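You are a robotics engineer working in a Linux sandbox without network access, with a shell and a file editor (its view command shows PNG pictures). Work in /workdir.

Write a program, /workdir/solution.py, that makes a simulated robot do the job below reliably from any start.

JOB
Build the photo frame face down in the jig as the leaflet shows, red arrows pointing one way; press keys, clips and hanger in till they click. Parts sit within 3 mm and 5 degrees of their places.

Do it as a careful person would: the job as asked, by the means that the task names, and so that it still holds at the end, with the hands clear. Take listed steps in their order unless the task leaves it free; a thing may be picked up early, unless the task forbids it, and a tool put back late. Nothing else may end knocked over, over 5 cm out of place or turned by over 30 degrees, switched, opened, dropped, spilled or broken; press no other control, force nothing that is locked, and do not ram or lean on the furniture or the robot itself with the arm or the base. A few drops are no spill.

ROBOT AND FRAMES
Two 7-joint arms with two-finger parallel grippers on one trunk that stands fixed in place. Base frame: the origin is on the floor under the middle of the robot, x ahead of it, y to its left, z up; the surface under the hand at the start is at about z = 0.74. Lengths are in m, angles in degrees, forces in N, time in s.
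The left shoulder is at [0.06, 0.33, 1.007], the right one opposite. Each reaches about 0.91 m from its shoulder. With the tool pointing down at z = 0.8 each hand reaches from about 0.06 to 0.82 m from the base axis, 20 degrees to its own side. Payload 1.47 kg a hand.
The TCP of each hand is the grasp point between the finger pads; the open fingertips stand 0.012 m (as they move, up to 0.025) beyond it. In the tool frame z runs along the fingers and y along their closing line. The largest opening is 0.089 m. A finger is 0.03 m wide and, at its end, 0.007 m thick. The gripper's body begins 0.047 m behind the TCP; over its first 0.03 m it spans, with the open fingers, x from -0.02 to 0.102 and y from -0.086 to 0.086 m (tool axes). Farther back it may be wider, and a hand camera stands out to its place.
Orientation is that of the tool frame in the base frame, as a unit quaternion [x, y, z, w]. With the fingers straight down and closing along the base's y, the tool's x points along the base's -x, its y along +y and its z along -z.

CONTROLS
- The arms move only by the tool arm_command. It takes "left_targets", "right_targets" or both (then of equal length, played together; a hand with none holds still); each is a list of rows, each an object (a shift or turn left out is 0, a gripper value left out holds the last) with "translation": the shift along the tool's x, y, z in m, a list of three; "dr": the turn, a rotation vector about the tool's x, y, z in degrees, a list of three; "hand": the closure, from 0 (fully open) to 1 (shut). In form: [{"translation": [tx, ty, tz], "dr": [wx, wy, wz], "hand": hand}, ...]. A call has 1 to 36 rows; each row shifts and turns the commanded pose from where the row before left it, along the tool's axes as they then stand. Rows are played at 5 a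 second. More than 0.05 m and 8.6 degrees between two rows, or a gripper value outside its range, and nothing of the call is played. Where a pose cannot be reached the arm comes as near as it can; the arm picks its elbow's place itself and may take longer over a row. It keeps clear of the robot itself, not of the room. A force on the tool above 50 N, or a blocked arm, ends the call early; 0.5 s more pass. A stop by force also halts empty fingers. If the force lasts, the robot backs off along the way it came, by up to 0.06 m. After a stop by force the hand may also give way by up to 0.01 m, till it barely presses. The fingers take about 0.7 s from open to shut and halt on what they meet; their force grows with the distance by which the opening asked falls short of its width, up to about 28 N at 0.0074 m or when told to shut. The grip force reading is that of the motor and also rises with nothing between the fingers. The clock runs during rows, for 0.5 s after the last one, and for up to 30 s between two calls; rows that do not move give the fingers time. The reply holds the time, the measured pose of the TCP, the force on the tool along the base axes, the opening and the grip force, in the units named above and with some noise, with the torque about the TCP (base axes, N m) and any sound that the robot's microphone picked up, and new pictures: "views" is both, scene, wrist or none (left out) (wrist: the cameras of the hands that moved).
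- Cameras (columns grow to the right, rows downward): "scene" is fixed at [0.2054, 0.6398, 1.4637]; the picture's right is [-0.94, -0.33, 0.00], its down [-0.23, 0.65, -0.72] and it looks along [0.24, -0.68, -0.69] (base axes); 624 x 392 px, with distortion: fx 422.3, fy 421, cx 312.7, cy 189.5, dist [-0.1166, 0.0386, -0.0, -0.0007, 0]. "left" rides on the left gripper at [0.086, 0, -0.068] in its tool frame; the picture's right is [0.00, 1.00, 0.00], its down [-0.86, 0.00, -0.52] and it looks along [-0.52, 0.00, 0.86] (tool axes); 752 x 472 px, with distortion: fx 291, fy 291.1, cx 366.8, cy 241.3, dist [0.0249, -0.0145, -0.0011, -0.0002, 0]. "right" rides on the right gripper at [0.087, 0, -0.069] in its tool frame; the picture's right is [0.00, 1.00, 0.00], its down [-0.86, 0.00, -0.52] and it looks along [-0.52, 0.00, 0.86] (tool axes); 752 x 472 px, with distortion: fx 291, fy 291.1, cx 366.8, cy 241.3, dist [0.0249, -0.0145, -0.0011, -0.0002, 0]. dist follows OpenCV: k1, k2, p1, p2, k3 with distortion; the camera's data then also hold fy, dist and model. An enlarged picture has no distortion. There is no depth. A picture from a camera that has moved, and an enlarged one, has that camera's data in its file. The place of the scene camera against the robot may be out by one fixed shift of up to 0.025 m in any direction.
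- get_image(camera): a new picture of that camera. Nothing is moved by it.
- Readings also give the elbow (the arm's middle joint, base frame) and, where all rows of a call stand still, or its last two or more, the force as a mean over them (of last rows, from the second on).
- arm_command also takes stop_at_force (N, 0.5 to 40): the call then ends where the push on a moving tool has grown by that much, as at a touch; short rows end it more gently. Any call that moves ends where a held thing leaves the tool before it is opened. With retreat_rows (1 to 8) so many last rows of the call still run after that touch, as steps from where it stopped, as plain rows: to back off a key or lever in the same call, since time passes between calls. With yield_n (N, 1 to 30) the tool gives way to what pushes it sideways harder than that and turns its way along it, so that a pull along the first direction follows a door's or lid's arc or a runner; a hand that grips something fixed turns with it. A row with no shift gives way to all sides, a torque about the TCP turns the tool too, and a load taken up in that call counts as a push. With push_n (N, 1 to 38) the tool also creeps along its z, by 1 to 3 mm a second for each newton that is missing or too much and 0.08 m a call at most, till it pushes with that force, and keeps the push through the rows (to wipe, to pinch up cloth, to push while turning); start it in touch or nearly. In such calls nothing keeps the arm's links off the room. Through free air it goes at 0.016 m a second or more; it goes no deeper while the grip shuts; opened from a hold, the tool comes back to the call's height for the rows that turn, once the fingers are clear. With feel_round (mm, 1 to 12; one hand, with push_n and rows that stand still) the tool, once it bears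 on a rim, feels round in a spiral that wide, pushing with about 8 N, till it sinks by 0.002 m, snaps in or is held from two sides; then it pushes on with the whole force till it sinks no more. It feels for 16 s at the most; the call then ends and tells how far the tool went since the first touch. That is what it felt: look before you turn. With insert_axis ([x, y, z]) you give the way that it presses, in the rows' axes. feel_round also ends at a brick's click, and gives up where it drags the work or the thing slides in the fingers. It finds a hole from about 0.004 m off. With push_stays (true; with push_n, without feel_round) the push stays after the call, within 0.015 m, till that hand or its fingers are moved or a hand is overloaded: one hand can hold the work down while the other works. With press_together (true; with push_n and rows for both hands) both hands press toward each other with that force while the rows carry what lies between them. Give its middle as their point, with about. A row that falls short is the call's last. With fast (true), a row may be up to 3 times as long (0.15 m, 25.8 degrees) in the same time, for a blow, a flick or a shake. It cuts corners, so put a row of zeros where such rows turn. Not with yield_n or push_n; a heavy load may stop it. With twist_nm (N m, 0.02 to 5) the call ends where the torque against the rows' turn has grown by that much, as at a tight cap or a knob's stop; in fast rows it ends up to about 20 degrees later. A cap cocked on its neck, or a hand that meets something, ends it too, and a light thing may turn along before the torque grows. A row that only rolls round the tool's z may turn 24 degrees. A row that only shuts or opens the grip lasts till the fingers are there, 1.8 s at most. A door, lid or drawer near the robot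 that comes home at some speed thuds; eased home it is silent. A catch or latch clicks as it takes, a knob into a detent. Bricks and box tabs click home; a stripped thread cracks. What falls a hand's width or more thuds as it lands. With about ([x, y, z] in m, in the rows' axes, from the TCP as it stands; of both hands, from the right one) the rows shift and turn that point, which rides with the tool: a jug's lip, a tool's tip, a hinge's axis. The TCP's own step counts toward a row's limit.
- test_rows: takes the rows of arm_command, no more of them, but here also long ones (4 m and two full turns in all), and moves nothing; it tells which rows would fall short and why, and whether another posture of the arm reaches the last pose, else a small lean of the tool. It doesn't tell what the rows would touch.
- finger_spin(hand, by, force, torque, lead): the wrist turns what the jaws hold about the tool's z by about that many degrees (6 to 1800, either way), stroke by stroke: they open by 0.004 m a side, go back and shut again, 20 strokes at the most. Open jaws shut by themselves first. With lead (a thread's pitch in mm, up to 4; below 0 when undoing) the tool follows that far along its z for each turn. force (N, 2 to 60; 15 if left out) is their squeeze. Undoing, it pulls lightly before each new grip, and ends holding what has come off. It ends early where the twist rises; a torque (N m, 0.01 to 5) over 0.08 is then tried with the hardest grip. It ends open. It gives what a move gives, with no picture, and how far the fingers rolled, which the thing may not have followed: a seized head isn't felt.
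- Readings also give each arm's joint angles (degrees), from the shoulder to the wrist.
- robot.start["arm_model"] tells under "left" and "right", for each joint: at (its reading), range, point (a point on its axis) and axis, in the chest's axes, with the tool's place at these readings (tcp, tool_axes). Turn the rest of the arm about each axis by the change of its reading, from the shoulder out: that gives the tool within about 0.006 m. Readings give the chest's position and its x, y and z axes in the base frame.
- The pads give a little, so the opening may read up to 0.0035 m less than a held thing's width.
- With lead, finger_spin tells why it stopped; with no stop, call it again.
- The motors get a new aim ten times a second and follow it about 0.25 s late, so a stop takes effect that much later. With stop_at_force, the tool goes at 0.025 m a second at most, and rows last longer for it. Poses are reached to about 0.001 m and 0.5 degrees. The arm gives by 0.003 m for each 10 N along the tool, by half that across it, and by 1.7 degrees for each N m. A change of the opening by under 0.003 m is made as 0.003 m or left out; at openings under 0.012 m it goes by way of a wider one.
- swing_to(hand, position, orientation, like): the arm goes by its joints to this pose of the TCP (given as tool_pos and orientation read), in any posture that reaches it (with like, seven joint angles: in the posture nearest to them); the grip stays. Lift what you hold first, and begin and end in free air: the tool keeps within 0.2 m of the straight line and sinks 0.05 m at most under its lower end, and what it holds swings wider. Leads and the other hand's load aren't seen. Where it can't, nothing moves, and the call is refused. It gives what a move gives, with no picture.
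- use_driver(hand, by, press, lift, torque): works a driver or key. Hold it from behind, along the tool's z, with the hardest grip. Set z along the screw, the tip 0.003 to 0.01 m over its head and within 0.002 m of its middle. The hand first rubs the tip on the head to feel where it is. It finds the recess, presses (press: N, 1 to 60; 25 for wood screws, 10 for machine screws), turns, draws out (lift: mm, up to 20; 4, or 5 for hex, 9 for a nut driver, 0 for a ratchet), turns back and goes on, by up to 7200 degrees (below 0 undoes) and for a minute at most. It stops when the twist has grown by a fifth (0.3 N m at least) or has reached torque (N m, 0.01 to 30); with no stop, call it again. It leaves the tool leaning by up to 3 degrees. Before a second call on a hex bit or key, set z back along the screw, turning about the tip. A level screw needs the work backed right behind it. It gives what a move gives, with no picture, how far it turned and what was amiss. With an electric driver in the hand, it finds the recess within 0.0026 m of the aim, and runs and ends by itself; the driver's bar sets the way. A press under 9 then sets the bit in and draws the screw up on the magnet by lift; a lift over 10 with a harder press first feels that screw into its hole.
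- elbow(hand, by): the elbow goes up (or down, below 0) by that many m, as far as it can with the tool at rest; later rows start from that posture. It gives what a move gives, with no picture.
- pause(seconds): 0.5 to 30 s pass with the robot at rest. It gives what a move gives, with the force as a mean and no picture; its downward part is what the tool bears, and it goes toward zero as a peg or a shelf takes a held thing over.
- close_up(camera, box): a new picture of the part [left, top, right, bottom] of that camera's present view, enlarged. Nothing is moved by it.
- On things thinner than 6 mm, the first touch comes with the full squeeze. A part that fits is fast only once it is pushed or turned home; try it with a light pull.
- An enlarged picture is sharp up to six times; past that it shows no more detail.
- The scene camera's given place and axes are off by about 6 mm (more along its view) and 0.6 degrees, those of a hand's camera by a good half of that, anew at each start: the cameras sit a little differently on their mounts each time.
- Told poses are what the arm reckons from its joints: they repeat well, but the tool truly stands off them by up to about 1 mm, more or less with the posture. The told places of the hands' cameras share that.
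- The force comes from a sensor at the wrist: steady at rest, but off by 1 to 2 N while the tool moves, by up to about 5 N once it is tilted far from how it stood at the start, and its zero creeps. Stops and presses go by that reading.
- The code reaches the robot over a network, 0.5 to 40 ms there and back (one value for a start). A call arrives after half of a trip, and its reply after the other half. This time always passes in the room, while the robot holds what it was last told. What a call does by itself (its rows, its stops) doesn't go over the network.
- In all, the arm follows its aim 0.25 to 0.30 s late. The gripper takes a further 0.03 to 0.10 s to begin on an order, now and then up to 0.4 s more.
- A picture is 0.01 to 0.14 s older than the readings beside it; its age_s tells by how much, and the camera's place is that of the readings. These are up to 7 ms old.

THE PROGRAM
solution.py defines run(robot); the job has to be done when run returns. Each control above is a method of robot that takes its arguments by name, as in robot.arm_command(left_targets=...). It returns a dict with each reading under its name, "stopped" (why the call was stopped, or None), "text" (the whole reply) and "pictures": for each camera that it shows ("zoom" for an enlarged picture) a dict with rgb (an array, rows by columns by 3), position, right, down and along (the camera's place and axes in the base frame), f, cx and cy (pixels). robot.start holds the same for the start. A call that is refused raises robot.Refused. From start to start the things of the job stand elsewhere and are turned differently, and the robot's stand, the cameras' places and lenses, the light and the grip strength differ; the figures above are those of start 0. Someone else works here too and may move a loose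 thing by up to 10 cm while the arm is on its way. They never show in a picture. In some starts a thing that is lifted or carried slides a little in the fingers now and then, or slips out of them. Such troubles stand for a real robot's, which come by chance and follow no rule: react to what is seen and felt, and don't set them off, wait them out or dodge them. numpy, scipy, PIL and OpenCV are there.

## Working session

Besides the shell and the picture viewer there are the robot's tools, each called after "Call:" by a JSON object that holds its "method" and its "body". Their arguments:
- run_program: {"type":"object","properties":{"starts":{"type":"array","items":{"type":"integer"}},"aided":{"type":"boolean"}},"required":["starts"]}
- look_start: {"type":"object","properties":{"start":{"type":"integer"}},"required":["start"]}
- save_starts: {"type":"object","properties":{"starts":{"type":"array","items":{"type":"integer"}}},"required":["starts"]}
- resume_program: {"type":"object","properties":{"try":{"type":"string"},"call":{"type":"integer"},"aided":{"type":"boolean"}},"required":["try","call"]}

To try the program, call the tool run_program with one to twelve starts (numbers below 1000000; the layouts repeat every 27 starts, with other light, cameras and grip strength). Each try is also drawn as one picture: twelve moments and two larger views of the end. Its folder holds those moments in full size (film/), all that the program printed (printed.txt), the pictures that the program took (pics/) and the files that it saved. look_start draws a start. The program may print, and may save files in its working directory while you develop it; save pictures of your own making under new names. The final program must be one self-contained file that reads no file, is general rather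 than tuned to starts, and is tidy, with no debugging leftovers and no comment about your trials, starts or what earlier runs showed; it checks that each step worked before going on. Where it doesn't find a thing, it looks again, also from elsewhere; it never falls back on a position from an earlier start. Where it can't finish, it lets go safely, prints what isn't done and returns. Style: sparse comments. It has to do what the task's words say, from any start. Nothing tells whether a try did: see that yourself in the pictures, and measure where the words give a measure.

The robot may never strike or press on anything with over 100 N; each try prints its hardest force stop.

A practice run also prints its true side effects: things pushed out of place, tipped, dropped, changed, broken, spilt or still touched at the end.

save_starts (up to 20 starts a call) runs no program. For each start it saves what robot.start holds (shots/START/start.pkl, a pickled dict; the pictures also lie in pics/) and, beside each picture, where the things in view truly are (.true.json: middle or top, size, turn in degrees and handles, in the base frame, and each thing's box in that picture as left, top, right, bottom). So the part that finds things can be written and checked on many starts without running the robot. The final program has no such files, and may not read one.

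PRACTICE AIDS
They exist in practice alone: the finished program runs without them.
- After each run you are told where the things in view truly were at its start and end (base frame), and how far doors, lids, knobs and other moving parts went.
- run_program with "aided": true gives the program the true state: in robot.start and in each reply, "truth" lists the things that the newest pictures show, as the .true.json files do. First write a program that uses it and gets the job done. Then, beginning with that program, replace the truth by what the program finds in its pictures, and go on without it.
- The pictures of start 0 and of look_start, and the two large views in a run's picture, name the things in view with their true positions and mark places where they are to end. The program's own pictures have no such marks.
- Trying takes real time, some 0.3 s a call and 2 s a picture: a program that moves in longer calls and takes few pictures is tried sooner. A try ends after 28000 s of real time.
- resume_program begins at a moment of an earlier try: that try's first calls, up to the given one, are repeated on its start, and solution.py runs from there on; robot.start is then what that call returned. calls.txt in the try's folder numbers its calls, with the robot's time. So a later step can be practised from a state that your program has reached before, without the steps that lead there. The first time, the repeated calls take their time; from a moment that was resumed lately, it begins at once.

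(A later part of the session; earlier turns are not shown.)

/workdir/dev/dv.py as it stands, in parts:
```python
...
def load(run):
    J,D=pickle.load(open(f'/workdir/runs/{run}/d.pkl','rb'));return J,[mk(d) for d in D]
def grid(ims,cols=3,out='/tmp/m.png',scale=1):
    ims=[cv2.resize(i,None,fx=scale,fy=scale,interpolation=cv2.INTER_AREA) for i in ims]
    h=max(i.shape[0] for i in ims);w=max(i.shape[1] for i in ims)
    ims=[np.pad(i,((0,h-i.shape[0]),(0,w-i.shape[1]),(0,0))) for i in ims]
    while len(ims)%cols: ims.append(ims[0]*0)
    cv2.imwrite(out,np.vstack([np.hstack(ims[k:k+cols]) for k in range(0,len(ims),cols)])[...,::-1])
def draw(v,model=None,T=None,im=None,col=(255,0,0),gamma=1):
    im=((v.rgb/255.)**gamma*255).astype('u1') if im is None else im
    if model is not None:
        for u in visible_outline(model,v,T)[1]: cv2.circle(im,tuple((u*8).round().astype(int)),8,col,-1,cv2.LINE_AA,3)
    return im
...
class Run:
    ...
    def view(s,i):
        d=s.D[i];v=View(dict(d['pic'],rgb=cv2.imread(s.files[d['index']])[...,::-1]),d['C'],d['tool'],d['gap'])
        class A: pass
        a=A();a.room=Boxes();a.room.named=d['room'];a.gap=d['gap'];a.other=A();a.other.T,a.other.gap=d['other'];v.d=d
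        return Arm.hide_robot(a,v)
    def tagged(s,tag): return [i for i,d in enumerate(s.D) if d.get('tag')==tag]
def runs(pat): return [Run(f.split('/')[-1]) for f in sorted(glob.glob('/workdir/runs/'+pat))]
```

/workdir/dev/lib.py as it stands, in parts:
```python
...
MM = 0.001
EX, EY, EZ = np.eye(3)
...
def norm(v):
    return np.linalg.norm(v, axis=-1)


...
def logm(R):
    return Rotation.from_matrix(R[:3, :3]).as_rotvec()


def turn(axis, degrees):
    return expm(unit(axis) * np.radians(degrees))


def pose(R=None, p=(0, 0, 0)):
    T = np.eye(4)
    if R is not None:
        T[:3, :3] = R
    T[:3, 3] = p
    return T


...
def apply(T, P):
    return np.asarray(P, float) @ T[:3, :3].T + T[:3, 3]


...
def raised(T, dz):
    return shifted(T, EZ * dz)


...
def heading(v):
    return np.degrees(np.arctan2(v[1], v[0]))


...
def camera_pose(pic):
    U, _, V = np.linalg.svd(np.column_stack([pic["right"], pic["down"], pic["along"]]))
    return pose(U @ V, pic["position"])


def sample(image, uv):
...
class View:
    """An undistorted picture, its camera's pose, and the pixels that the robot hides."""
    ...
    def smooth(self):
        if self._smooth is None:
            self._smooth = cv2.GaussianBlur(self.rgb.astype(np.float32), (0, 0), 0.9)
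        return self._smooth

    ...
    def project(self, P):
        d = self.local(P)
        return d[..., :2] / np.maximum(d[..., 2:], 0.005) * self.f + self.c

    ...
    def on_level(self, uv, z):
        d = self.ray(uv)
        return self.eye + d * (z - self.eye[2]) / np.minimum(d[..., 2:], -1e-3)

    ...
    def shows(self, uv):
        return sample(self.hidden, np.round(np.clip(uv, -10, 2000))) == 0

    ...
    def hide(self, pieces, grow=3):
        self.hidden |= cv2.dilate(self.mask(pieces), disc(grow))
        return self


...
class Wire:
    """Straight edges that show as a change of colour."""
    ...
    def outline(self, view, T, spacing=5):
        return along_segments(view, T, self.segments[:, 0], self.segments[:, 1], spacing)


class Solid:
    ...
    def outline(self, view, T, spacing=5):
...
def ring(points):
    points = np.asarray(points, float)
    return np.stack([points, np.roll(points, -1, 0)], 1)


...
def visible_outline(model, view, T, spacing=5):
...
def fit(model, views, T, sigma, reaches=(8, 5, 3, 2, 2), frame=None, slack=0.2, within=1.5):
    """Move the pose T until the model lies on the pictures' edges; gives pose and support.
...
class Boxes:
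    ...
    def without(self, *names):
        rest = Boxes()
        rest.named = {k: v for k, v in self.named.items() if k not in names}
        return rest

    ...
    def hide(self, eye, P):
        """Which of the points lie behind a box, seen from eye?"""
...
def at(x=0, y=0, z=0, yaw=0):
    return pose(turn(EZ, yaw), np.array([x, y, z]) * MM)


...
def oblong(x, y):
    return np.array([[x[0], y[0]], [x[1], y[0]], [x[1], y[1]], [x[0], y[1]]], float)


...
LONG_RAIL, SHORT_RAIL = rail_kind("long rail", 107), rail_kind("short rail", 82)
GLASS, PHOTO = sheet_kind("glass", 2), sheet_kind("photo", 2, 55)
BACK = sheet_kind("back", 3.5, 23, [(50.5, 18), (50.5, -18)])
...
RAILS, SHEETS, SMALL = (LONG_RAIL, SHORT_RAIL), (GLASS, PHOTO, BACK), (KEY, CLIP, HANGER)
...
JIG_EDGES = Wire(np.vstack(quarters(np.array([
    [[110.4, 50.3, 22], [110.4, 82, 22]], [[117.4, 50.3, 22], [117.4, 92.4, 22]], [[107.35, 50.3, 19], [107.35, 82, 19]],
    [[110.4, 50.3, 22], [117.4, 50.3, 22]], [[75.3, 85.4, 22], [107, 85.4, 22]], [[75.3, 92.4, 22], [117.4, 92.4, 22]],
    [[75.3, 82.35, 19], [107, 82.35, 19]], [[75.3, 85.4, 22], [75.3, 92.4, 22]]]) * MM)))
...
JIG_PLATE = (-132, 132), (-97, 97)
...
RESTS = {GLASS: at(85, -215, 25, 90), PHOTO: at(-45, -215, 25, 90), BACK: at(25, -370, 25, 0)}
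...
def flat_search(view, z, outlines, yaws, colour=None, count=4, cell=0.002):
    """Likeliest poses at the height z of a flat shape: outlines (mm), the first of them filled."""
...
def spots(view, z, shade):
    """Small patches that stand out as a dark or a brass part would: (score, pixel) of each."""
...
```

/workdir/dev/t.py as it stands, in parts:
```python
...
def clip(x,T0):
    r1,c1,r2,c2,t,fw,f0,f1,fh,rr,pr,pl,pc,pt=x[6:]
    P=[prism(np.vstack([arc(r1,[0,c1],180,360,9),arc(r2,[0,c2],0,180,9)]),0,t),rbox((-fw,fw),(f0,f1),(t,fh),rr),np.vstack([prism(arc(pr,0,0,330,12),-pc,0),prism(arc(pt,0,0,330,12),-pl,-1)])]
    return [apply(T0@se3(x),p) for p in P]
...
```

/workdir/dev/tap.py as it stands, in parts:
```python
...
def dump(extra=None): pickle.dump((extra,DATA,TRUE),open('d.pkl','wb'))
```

View /tmp/m.png

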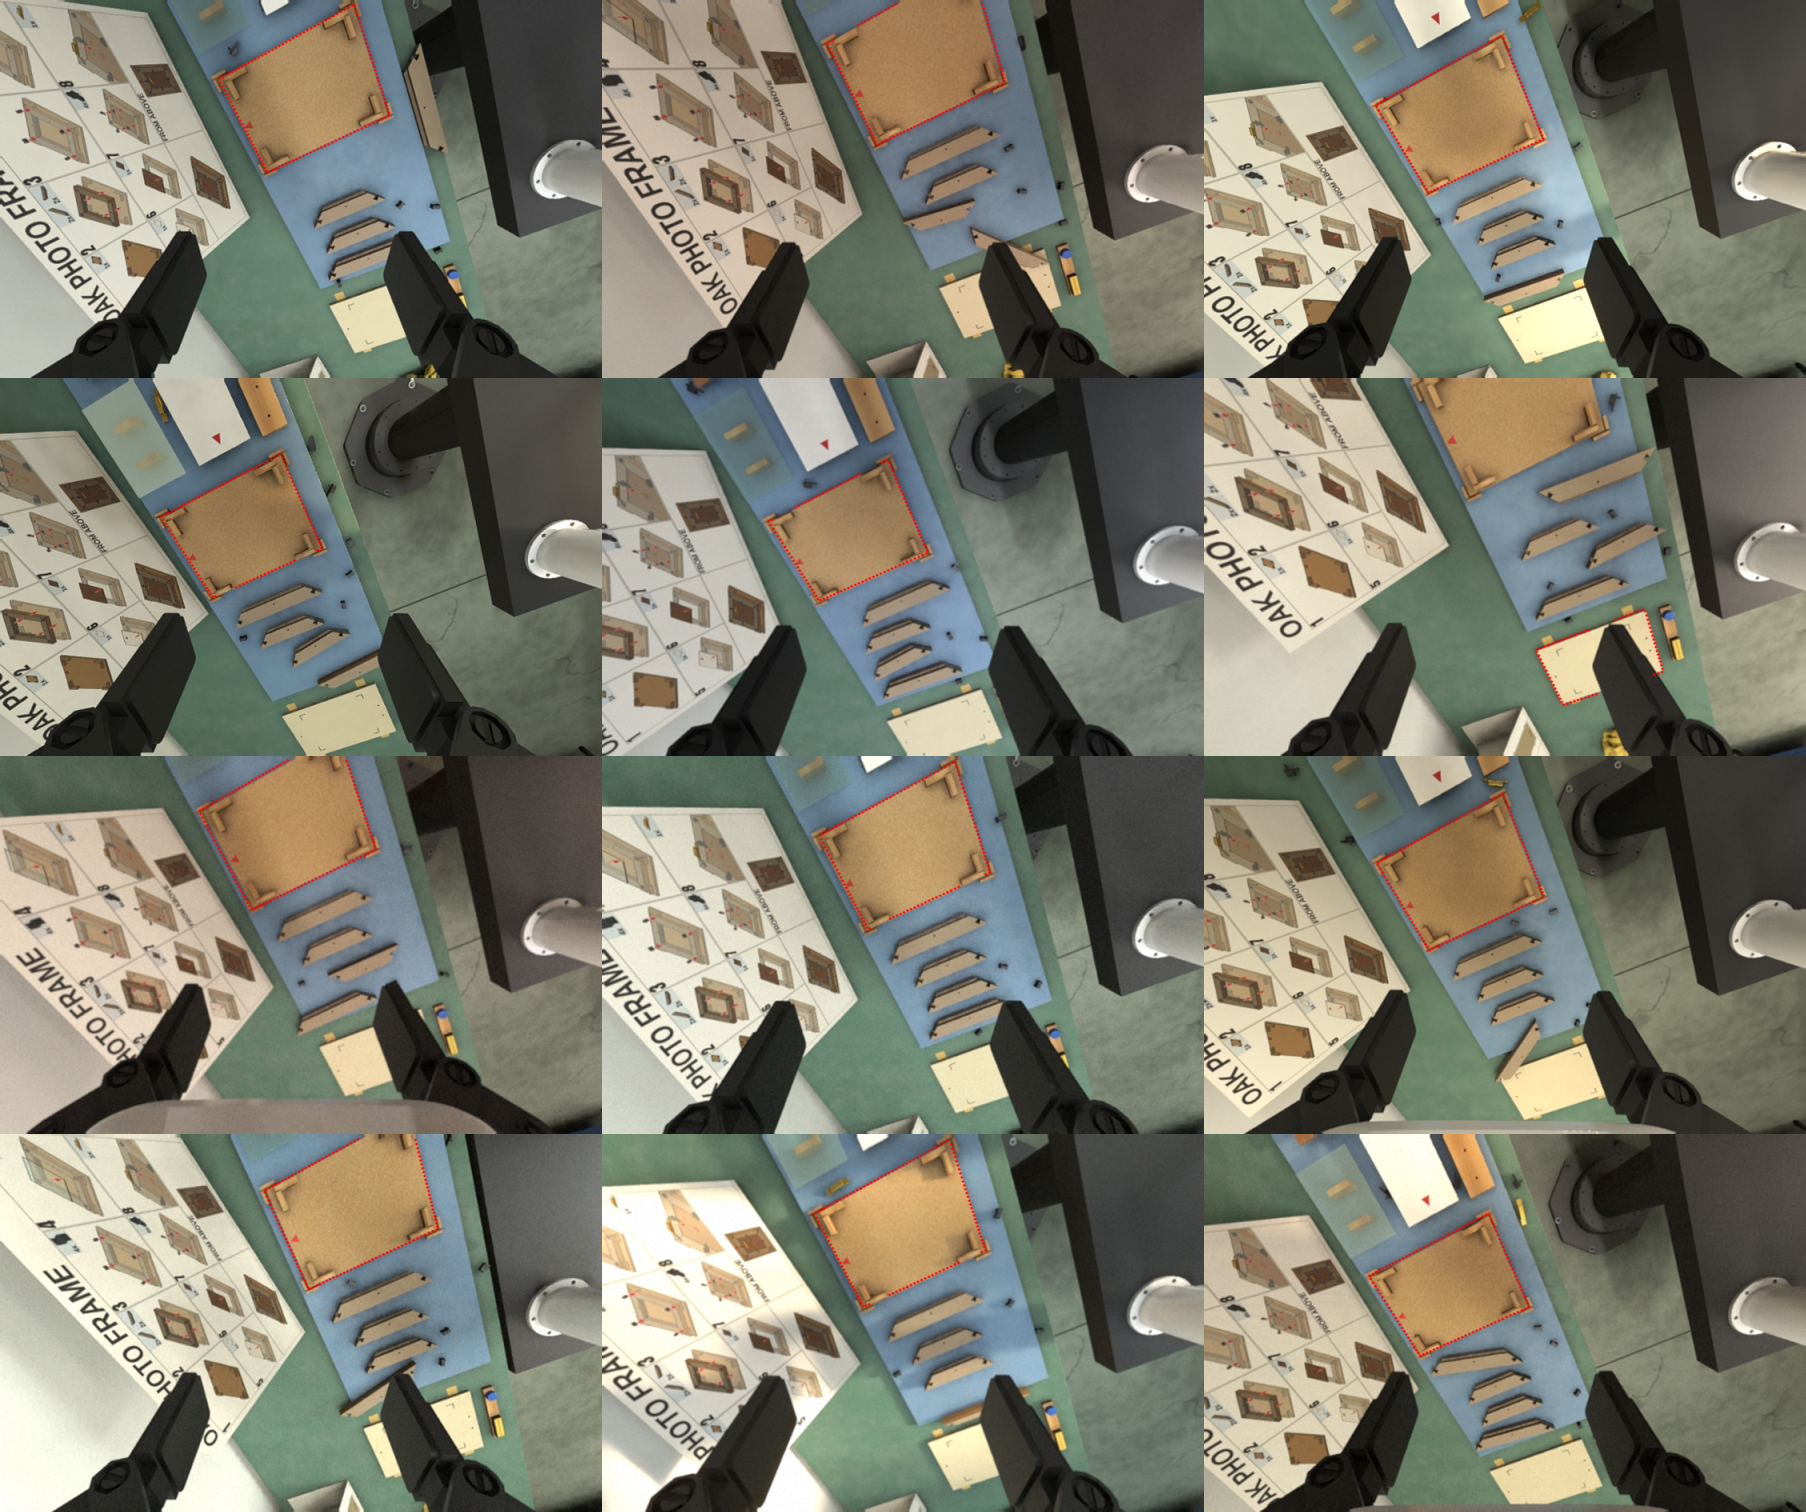

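```bash
cd /workdir/dev && cat > t2.py <<'E'
from dv import *
ims=[]
for n in (35,48,34):
    r=Run(f'015_start{n}');v=r.view(0)
    s=cv2.imread(r.dir+'/pics/000_scene.png')[...,::-1]
    ims+=[v.rgb,cv2.resize(s,None,fx=1.2,fy=1.2)]
    print(n,r.extra[:3,3],sorted({t['name'] for l in r.true.values() for t in l}))
grid(ims,2)
E
python3 t2.py
```

```text
35 [ 0.45 -0.13  0.75] ['back clip', 'bow tie key', 'long frame rail', 'mounted photo', 'photo back', 'short frame rail', 'small glass pane', 'toothed brass hanger']
48 [ 0.49 -0.03  0.75] ['back clip', 'bow tie key', 'long frame rail', 'mounted photo', 'photo back', 'short frame rail', 'small glass pane', 'toothed brass hanger']
34 [0.65 0.02 0.75] ['back clip', 'bow tie key', 'long frame rail', 'mounted photo', 'photo back', 'short frame rail', 'small glass pane', 'toothed brass hanger']
```

View /tmp/m.png

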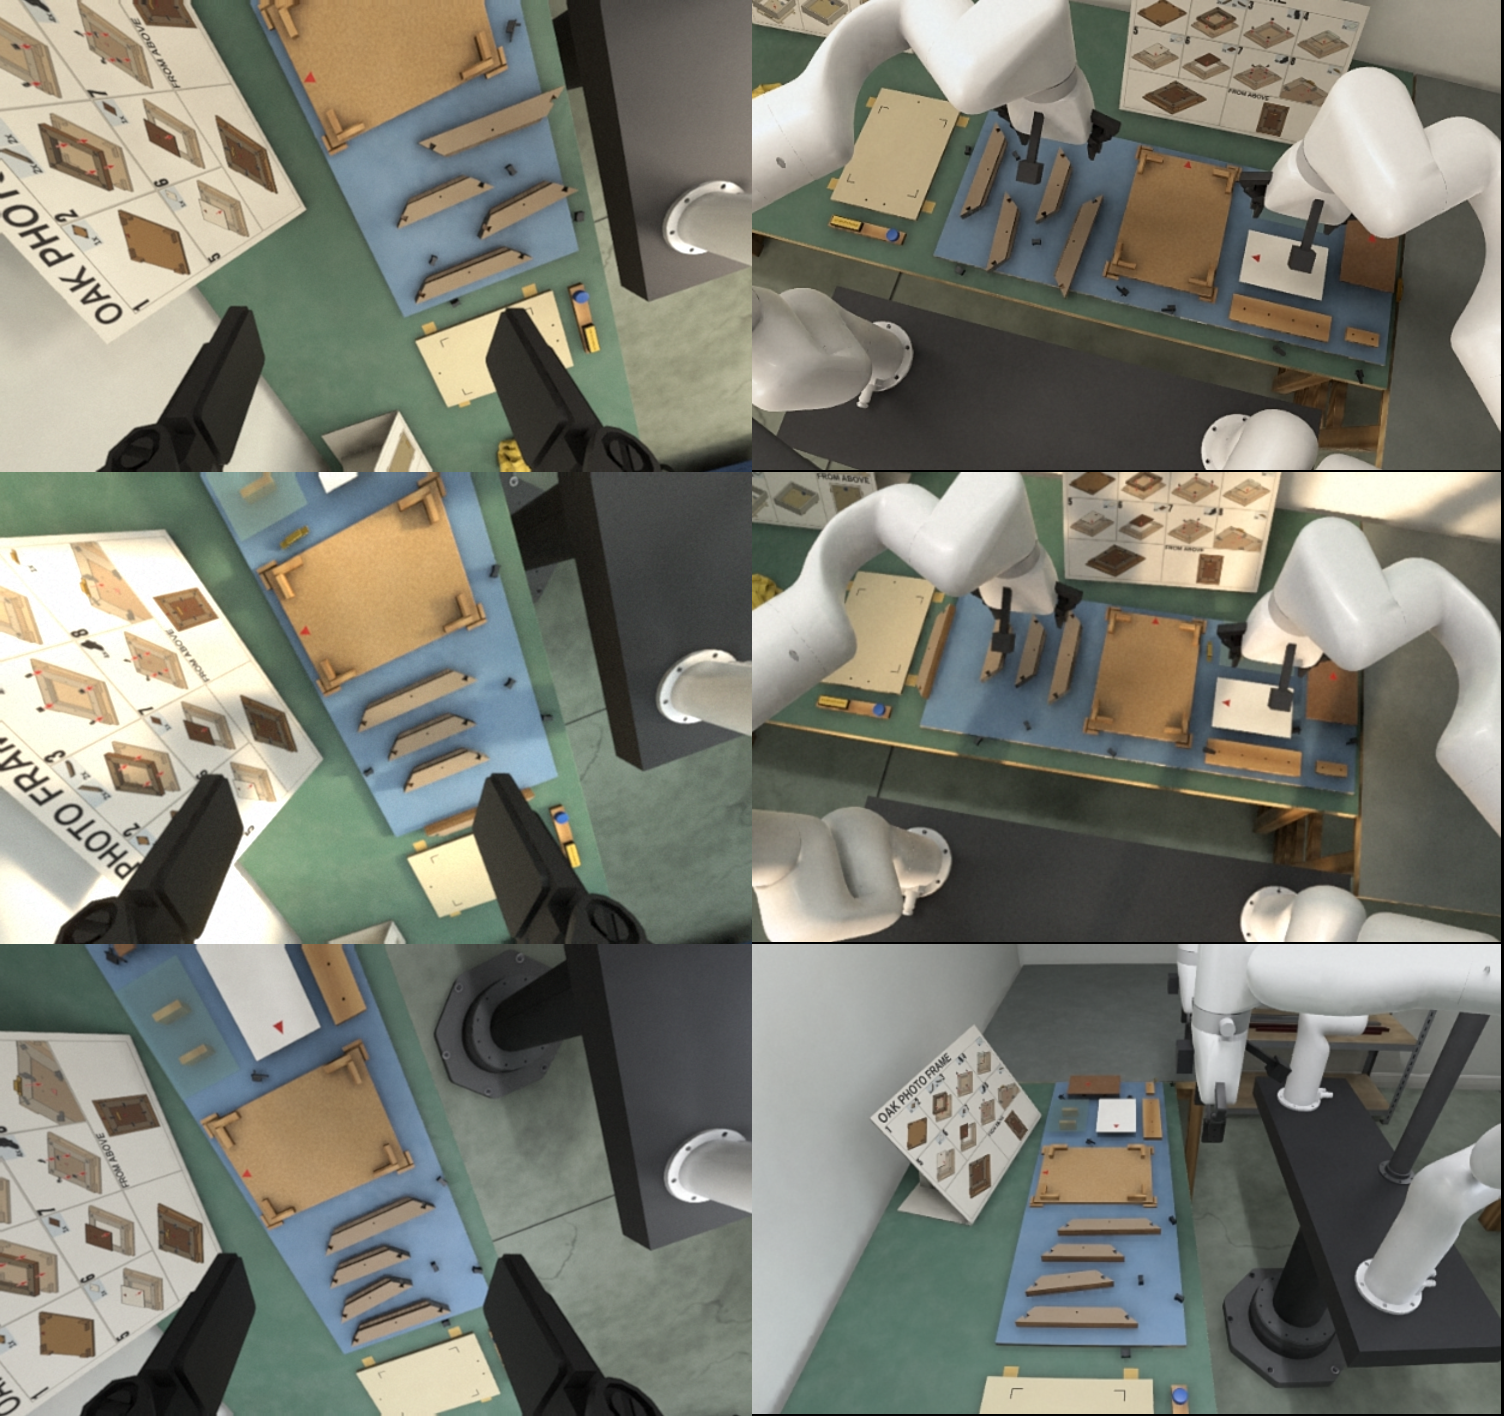

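```bash
cd /workdir/dev && cat > t2.py <<'E'
from dv import *
import json
def scene(r):
    d=json.load(open(r.dir+'/pics/000_scene.json'));d['rgb']=cv2.imread(r.dir+'/pics/000_scene.png')[...,::-1];return View(d,camera_pose(d))
obs={34:([((-1,0),(132,91))],[((-1,1),(975,1025-944)),((1,1),(870,1117-944)),((1,0),(971,1225-944)),((-1,0),(1041,1115-944))]),
35:([((1,0),(305,210)),((1,1),(106,344))],[((1,0),(1119,110))]),
48:([((-1,0),(165,530-472)),((1,0),(322,760-472))],[((1,0),(1064,578-472)),((-1,0),(1258,592-472))])}
D=[]
for n,(a,b) in obs.items():
    r=Run(f'015_start{n}');D.append((r.extra,[(r.view(0),c,np.array(u,float)) for c,u in a]+[(scene(r),c,(np.array(u)-[752,0])/1.2) for c,u in b]))
def f(x):
    o=[]
    for k,(J,O) in enumerate(D):
        T=J@at(x[3+3*k],x[4+3*k],-7,x[5+3*k])@pose(turn(EY,x[2]))
        o+=[v.project(apply(T,np.array([0,c[0]*x[0]/2,c[1]*x[1]])*MM))-u for v,c,u in O]
    return np.concatenate(o)
r=least_squares(f,[400,300,30]+[220,0,0]*3);print(r.x,r.fun)
# wall foot
for n,us in((35,[(200,290),(325,440)]),(48,[(238,865-472),(300,940-472)]),(34,[(160,1305-944),(235,1410-944)])):
    r=Run(f'015_start{n}');print((r.view(0).on_level(us,.74)-r.extra[:3,3])*1000)
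E
python3 t2.py; cat ../runs/015_start34/pics/000_scene.json
```

```text
[431.3  298.76  26.25 196.75 -37.97  -9.32 243.2  -53.46   2.93 229.35   6.76   4.15] [ 3.93 -2.17 -4.29 -8.56 -2.18  0.62  2.06  2.07 -3.53 -3.43 -7.59 -0.17  2.05 -2.02 -6.71  1.93  2.42  5.6   1.28  3.68  7.65  1.9   9.92  2.59]
[[477.2  218.97  -8.5 ]
 [445.87 667.5   -8.5 ]]
[[497.84 363.26  -8.5 ]
 [491.56 626.36  -8.5 ]]
[[453.72 174.98  -8.5 ]
 [489.06 509.57  -8.5 ]]
{"position": [0.5495, 0.8238, 1.4822], "right": [-1.0, -0.0042, 0.0], "down": [-0.0028, 0.676, -0.7369], "along": [0.0031, -0.7369, -0.676], "f": 381.7, "cx": 312.7, "cy": 189.5, "fy": 380.5, "dist": [-0.1166, 0.0386, -0.0, -0.0007, 0], "model": "radial", "age_s": 0.022}
```

```bash
cd /workdir
grep -h "snap\|heard\|felt\|feel" runs/01[1-4]*/printed.txt | cut -c1-420 | head -14
cd dev && cat > t2.py <<'E'
from dv import *
import time
def foot(view,J):
    x,y,yaw=[a.ravel() for a in np.meshgrid(np.arange(160,320,2.5),np.arange(-120,121,15),np.radians(np.arange(-18,18.1,1)))]
    s=np.linspace(-205,205,24)
    line=np.stack([x[:,None]-np.outer(np.sin(yaw),s),y[:,None]+np.outer(np.cos(yaw),s),np.full((len(x),len(s)),-7)],-1)*MM
    a,b=[np.log(sample(view.smooth[...,0],view.project(apply(J,line+EX*d)))+10) for d in(-.003,.003)]
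    sc=np.clip(b-a,-.5,.5).mean(1);k=sc.argmax()
    return at(x[k],y[k],-7,np.degrees(yaw[k])),sc[k]
ims=[]
for r in runs('015*'):
    J=r.extra;v=r.view(0);t=time.time();F,s=foot(v,J)
    ims.append(draw(v,Wire(ring(np.array([[0,-215,0],[0,215,0],[0,215,300],[0,-215,300]])*MM)),J@F@pose(turn(EY,27))))
    V=[r.view(i) for i in r.tagged('survey')[:2]]
    for w in V: w.blockers=w.blockers.without('bench')
    f=max((flat_search(w,.759,[oblong(*JIG_PLATE)],range(-4,5,1),warmth,1,.002)[0] for w in V),key=lambda f:f[1])
    T,sc=fit(JIG_EDGES,V,raised(f[0],-.01),(3,3,3,.1,.1,1),(5,4,3,2,2))
    print(r.name,J[2,3],F[:2,3]*1000,round(heading(F[:,0])),round(s,2),'|',(f[0]-J)[:2,3]*1000,(T-J)[:3,3]*1000,np.degrees(logm(T)),round(sc,2),round(time.time()-t,1))
grid(ims,4,scale=.5)
E
python3 t2.py
```

```text
   # 141 heard: snap
   # 174 heard: snap
   # 203 heard: snap
015_start28 0.7485 [200. -30.] -4 0.5 | [-0.86 -0.86] [-0.34  0.2   0.47] [ 0.   -0.02 -0.15] 1.0 0.6
015_start29 0.7485 [205.  15.] -8 0.49 | [-2.34 -0.64] [-1.02  0.29  0.28] [-0.   -0.    0.05] 0.97 0.5
015_start30 0.7485 [207.5  30. ] -1 0.5 | [-0.63 -1.59] [-0.45 -0.01  0.23] [-0.02  0.    0.01] 1.0 0.5
015_start31 0.7485 [182.5 -90. ] 2 0.5 | [-0.25 -0.03] [-0.31  0.19  0.72] [-0.03 -0.05  0.08] 0.99 0.5
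015_start34 0.7485 [222.5 -45. ] -13 0.46 | [-0.21  0.41] [0.25 1.73 0.91] [-0.   -0.03 -0.06] 0.97 0.6
015_start35 0.7485 [217.5  45. ] 1 0.39 | [-0.5  -2.38] [ 0.06 -1.04  1.26] [-0.01  0.01  0.1 ] 0.93 0.5
015_start37 0.7485 [190.  75.] 2 0.5 | [-0.22 -0.21] [1.12 0.42 0.06] [-0.   -0.   -0.04] 0.98 0.5
015_start38 0.7485 [215.  30.] -4 0.5 | [-2.06 -1.87] [-0.62 -1.01  0.65] [-0.01  0.01  0.07] 1.0 0.5
015_start43 0.7485 [212.5 -45. ] -3 0.49 | [0.03 0.38] [-0.26  0.77  0.21] [ 0.01  0.   -0.  ] 0.99 0.6
015_start47 0.7485 [202.5 -30. ] 6 0.5 | [-0.63 -1.02] [-0.51 -0.41  0.25] [-0.01 -0.02  0.04] 0.94 0.5
015_start48 0.7485 [225.   0.] 4 0.5 | [-1.89  0.35] [0.01 1.15 0.21] [-0.01 -0.05  0.05] 0.97 0.6
015_start49 0.7485 [180. -30.] -2 0.49 | [-1.14 -0.84] [-0.12 -0.02  0.03] [-0.01 -0.   -0.06] 0.97 0.6
```

View /tmp/m.png

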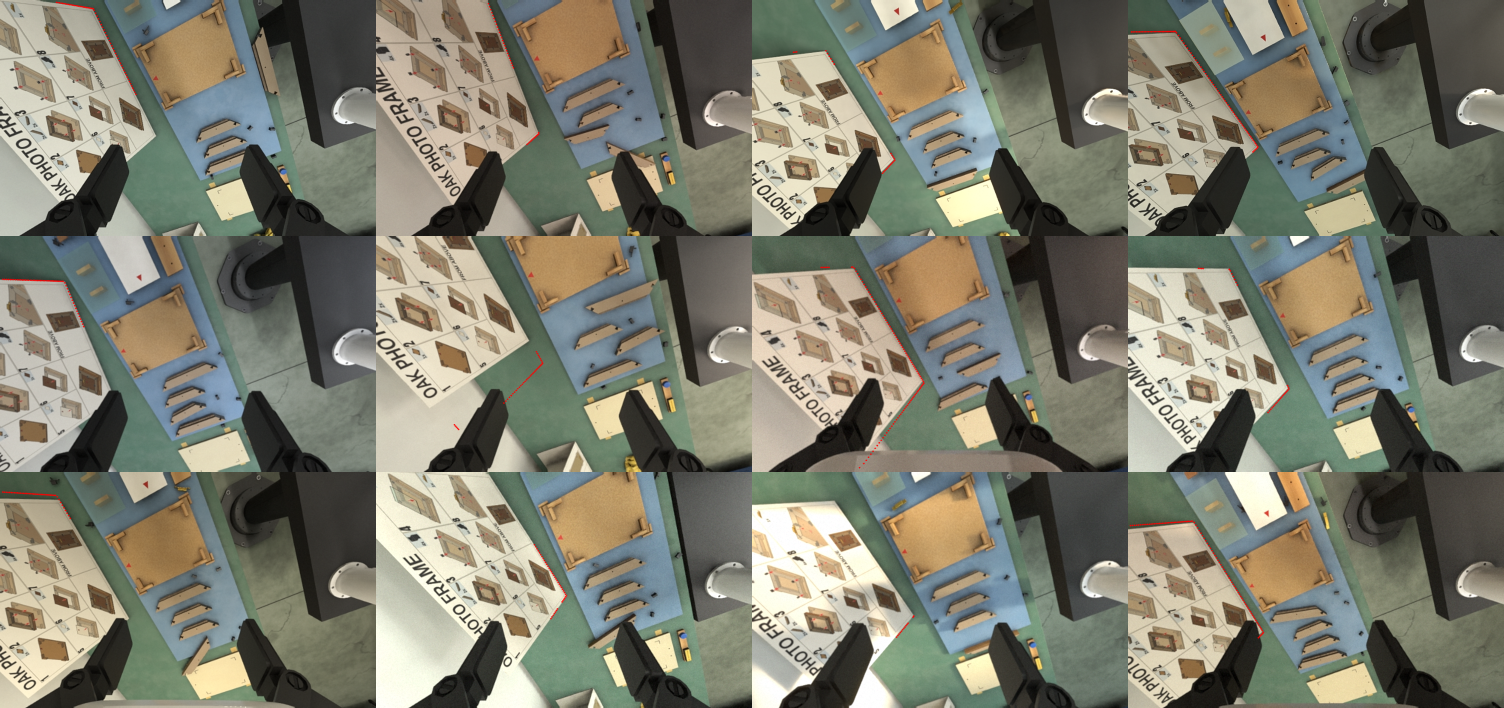

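```bash
cd /workdir/dev && cat > t2.py <<'E'
from dv import *
import time
from multiprocessing import Pool
cv2.setNumThreads(1)
N={LONG_RAIL:'long frame rail',SHORT_RAIL:'short frame rail',GLASS:'small glass pane',PHOTO:'mounted photo',BACK:'photo back'}
def do(r):
    J=r.extra;o=[];ims=[]
    for i in r.tagged('survey'):
        v=r.view(i);tr=r.true[v.d['index']];v.blockers=v.blockers.without('glass','photo','back');im=draw(v)
        for k in RAILS+SHEETS:
            t=time.time();top=k.size[2];z=J[2,3]+top+(.025 if k in SHEETS else -.002)
            n=12 if k in RAILS else 4
            F=flat_search(v,z,[k.model.segments[:n,0,:2]/MM],range(0,360 if k in RAILS else 180,3),warmth if k in RAILS+(BACK,) else None,3,.003)
            dt=time.time()-t
            for T,s in F:
                T=raised(T,-top);T2,sc=fit(k.model,[v],T,(4,4,5,5,3,3),(10,7,5,3,2,2),frame=T)
                d=min([(norm(apply(T2,k.middle)-t['centre'])*1000,t['tilt']) for t in tr if t['name']==N[k]],default=(999,0))
                vis=len(visible_outline(k.model,v,T2)[0])/len(k.model.outline(v,T2)[0])
                o.append((r.name[-2:],i,k.name,round(s,2),round(sc,2),round(vis,2),round(d[0]),d[1],round(dt,1)))
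    return o
if __name__=='__main__':
    O=sum(Pool(2).map(do,runs('015*')),[]);pickle.dump(O,open('/tmp/o.pkl','wb'))
    for k in RAILS+SHEETS:
        g=[o for o in O if o[2]==k.name and o[6]<12];b=[o for o in O if o[2]==k.name and o[6]>=40]
        print(k.name,len(g),'score',np.percentile([o[3] for o in g],[5,25,50,90]),'sup',np.percentile([o[4] for o in g],[5,25,50]),'t',g[0][8])
        print('  low',sorted([o for o in g if o[5]>.7],key=lambda o:o[4])[:5]);print('  bad',sorted(b,key=lambda o:-o[4]*o[5])[:5])
E
time python3 t2.py
```

```text
long rail 28 score [0.98 1.04 1.21 1.56] sup [0.64 0.8  0.99] t 0.7
  low [('37', 7, 'long rail', 1.22, np.float64(0.77), 0.98, 11, 0, 0.7), ('38', 7, 'long rail', 1.27, np.float64(0.78), 0.94, 11, 0, 0.7), ('49', 7, 'long rail', 1.21, np.float64(0.83), 0.76, 11, 0, 0.7), ('47', 7, 'long rail', 1.41, np.float64(0.85), 0.82, 11, 0, 0.7), ('49', 7, 'long rail', 1.32, np.float64(0.99), 0.71, 1, 0, 0.7)]
  bad [('29', 21, 'long rail', 0.9, np.float64(0.79), 0.99, 494, 0, 0.7), ('35', 22, 'long rail', 0.94, np.float64(0.77), 0.91, 486, 0, 0.6), ('30', 7, 'long rail', 1.05, np.float64(0.73), 0.94, 129, 0, 0.6), ('48', 8, 'long rail', 1.05, np.float64(0.67), 1.0, 136, 28, 0.6), ('31', 7, 'long rail', 1.11, np.float64(0.77), 0.87, 76, 0, 0.7)]
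short rail 37 score [1.3  1.49 1.59 1.71] sup [0.7  0.99 1.  ] t 0.5
  low [('43', 7, 'short rail', 1.34, np.float64(0.66), 1.0, 11, 0, 0.5), ('31', 7, 'short rail', 1.32, np.float64(0.67), 1.0, 11, 0, 0.6), ('37', 8, 'short rail', 1.31, np.float64(0.71), 0.87, 11, 0, 0.6), ('28', 8, 'short rail', 1.61, np.float64(0.99), 1.0, 0, 0, 0.6), ('30', 7, 'short rail', 1.66, np.float64(0.99), 1.0, 1, 0, 0.6)]
  bad [('31', 8, 'short rail', 1.73, np.float64(0.84), 1.0, 123, 0, 0.6), ('47', 7, 'short rail', 1.6, np.float64(0.84), 1.0, 92, 0, 0.5), ('28', 5, 'short rail', 1.54, np.float64(0.83), 1.0, 256, 0, 0.6), ('37', 7, 'short rail', 1.44, np.float64(0.83), 1.0, 113, 0, 0.6), ('28', 7, 'short rail', 1.52, np.float64(0.82), 1.0, 76, 0, 0.5)]Traceback (most recent call last):
  File "/workdir/dev/t2.py", line 25, in <module>
    print(k.name,len(g),'score',np.percentile([o[3] for o in g],[5,25,50,90]),'sup',np.percentile([o[4] for o in g],[5,25,50]),'t',g[0][8])
                                ~~~~~~~~~~~~~^^^^^^^^^^^^^^^^^^^^^^^^^^^^^^^^
    return _quantile_unchecked(
        a, q, axis, out, overwrite_input, method, keepdims, weights)
    return _ureduce(a,
                    func=_quantile_ureduce_func,
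    ...<5 lines>...
                    overwrite_input=overwrite_input,
                    method=method)
    r = func(a, **kwargs)
    result = _quantile(arr,
                       quantiles=q,
    ...<2 lines>...
                       out=out,
                       weights=wgt)
    slices_having_nans = np.isnan(arr[-1, ...])
                                  ~~~^^^^^^^^^
IndexError: index -1 is out of bounds for axis 0 with size 0

real	1m22.261s
user	2m40.933s
sys	0m0.630s
```

```bash
cd /workdir/dev && cat > t2.py <<'E'
from dv import *
O=pickle.load(open('/tmp/o.pkl','rb'))
for k in SHEETS:
    g=[o for o in O if o[2]==k.name and o[6]<8];print(k.name,len(g),[(o[3],float(o[4]),o[5]) for o in g][:14])
ims=[]
for r in runs('015*'):
    J=r.extra;o=[]
    for k in SHEETS:
        V=[r.view(i) for i in r.tagged('survey')]
        for v in V: v.blockers=v.blockers.without('glass','photo','back')
        T=J@RESTS[k];V.sort(key=lambda v:-len(visible_outline(k.model,v,T)[0]))
        T2,sc=fit(k.model,V[:2],T,(3,3,2,1,1,2),(6,5,3,2,2),frame=T,slack=.6);o.append((k.name,(T2-T)[:3,3]*1000,round(float(sc),2)))
        if k is GLASS: ims.append(V[0].rgb)
    print(r.name,*[x for y in o for x in y])
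grid(ims[:6],3,scale=.7)
E
python3 t2.py
```

```text
glass 0 []
photo 1 [(0.9, 1.0, 0.43)]
back 26 [(1.58, 0.98, 0.78), (1.33, 1.0, 0.62), (1.55, 0.99, 0.78), (1.39, 1.0, 0.61), (1.58, 0.99, 0.78), (1.37, 0.98, 0.62), (1.59, 0.99, 0.78), (0.94, 0.84, 0.77), (1.37, 1.0, 0.63), (1.53, 0.98, 0.78), (1.37, 1.0, 0.61), (1.57, 0.99, 0.79), (1.37, 1.0, 0.6), (1.57, 0.99, 0.78)]
015_start28 glass [0.58 0.41 0.06] 0.53 photo [-0.06  0.29  1.16] 1.0 back [-0.51  0.37  0.29] 0.98
015_start29 glass [0.05 0.22 0.19] 0.61 photo [-0.25  0.11  0.57] 1.0 back [-0.69  0.21 -0.23] 0.98
015_start30 glass [-0.18  0.16  1.75] 0.7 photo [-0.77  0.08  0.05] 1.0 back [-1.21  0.25 -0.9 ] 0.98
015_start31 glass [-1.4   0.29  0.01] 0.99 photo [-1.09  0.23  0.68] 1.0 back [-1.51  0.42 -0.64] 0.99
015_start34 glass [0.25 0.22 0.33] 0.68 photo [-0.23 -0.15 -0.31] 1.0 back [-0.8  -0.2  -0.97] 0.99
015_start35 glass [ 1.24 -0.52  0.53] 0.8 photo [ 1.11 -0.6   0.28] 1.0 back [ 0.68 -0.53 -0.  ] 0.99
015_start37 glass [-0.    0.08  0.47] 0.71 photo [-0.29 -0.01  0.18] 1.0 back [-0.73  0.04 -0.16] 0.99
015_start38 glass [-0.92  0.41  1.47] 0.68 photo [-0.9   0.39  1.  ] 1.0 back [-1.33  0.45 -0.06] 0.99
015_start43 glass [-0.28  2.15  0.37] 0.73 photo [-0.48  1.96  0.13] 1.0 back [-0.78  2.07 -1.44] 0.99
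015_start47 glass [ 0.45 -0.24  0.42] 0.71 photo [ 0.14 -0.4   0.42] 1.0 back [-0.28 -0.31 -0.32] 0.99
015_start48 glass [-0.55  0.8  -0.2 ] 0.98 photo [-0.32  0.68  0.85] 1.0 back [-0.8   0.83 -0.65] 0.99
015_start49 glass [ 0.05  1.01 -0.97] 0.99 photo [0.18 1.04 1.05] 1.0 back [-0.56  1.17 -0.41] 0.99
```

View /tmp/m.png

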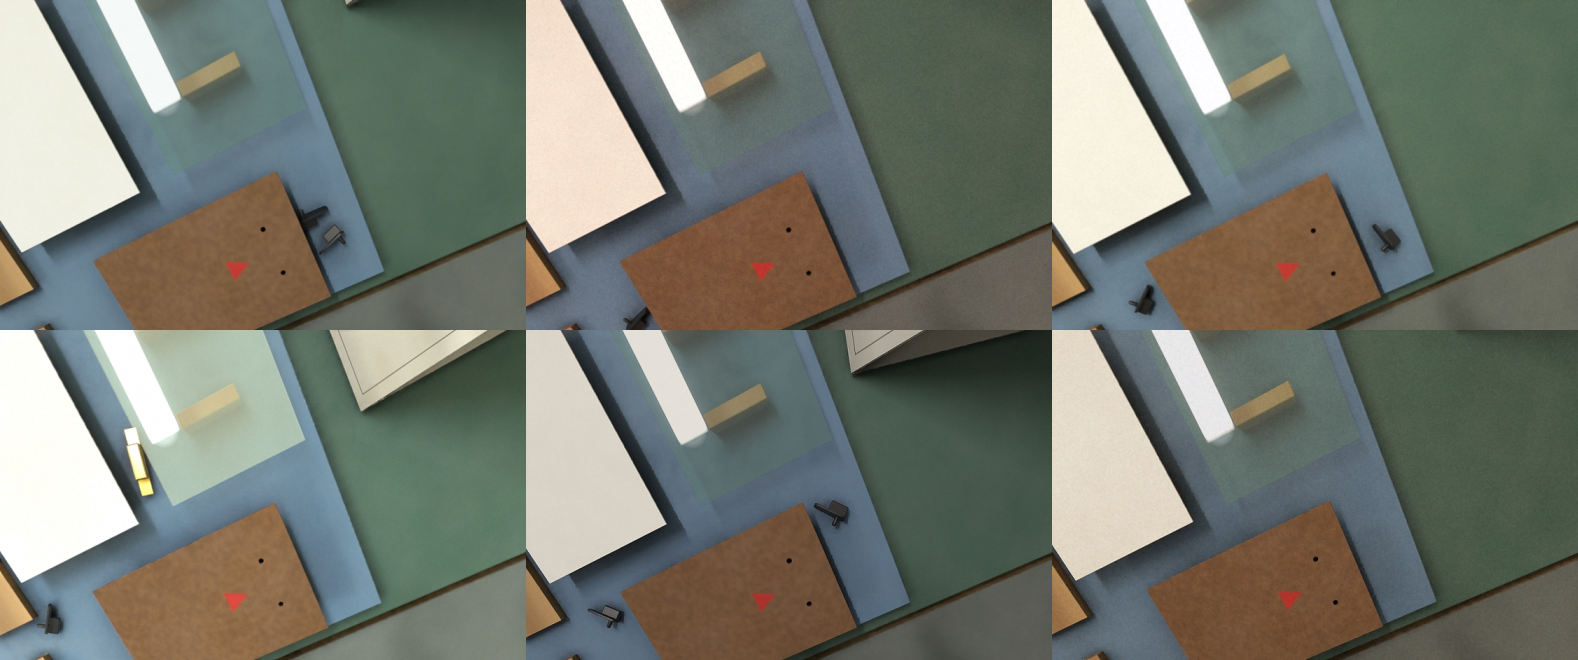

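```bash
cd /workdir/dev && cat > t2.py <<'E'
from dv import *
import time
from multiprocessing import Pool
cv2.setNumThreads(1)
S={'bow tie key':'dark','back clip':'dark','toothed brass hanger':'brass'}
def crop(v,u,txt):
    im=cv2.resize(cv2.getRectSubPix(v.rgb,(100,100),tuple(map(float,u))),(140,140));cv2.putText(im,txt,(2,12),0,.45,(255,0,0),1);return im
def do(r):
    J=r.extra;G=[];B=[]
    for i in r.tagged('survey'):
        v=r.view(i);tr=[t for t in r.true[v.d['index']] if t['name'] in S]
        for sh in('dark','brass'):
            t0=time.time();F=spots(v,J[2,3],sh);dt=time.time()-t0;used=set()
            for t in tr:
                u=v.project(t['centre'])
                if S[t['name']]!=sh: continue
                m=[(s,k,norm(uv-u)) for k,(s,uv) in enumerate(F) if norm(uv-u)<(22 if sh=='dark' else 50)];used|={k for _,k,_ in m}
                if v.shows(u+np.array([[0,0],[15,0],[-15,0],[0,15],[0,-15]])).all() and not v.blockers.hide(v.eye,np.array([t['centre']])+EZ*.003)[0]:
                    s,_,d=max(m,default=(0,0,0));G.append((sh,s,d/2,crop(v,u,f'{r.name[-2:]} {s:.2f}')))
            for k,(s,uv) in enumerate(F):
                p=(v.on_level(uv,J[2,3])-J[:3,3])*1000
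                if k not in used and -235<p[0]<205 and abs(p[1])<490 and not v.blockers.hide(v.eye,v.on_level(uv,J[2,3]+.035)[None])[0]: B.append((sh,s,crop(v,uv,f'{r.name[-2:]} {s:.2f}')))
    return G,B,dt
if __name__=='__main__':
    O=Pool(2).map(do,runs('015*'));G=sum([o[0] for o in O],[]);B=sum([o[1] for o in O],[]);ims=[];print(O[0][2])
    for sh in('dark','brass'):
        g=sorted([x for x in G if x[0]==sh],key=lambda x:x[1]);b=sorted([x for x in B if x[0]==sh],key=lambda x:-x[1])
        print(sh,len(g),np.percentile([x[1] for x in g],[0,5,10,25,50]),'off',np.percentile([x[2] for x in g],[50,90,100]),'false',[sum(x[1]>t for x in b) for t in(.3,.2,.15,.1,.05)])
        ims+=[x[3] for x in g[:12]]+[x[2] for x in b[:24]]
    grid(ims,12)
E
time python3 t2.py
```

```text
0.020527362823486328
dark 91 [0.1  0.34 0.38 0.48 0.53] off [ 2.98  6.41 10.9 ] false [45, 68, 92, 146, 323]
brass 6 [0.24 0.24 0.25 0.27 0.33] off [ 5.61 12.63 14.39] false [0, 6, 8, 9, 10]
real	0m3.425s
user	0m5.748s
sys	0m0.276s
```

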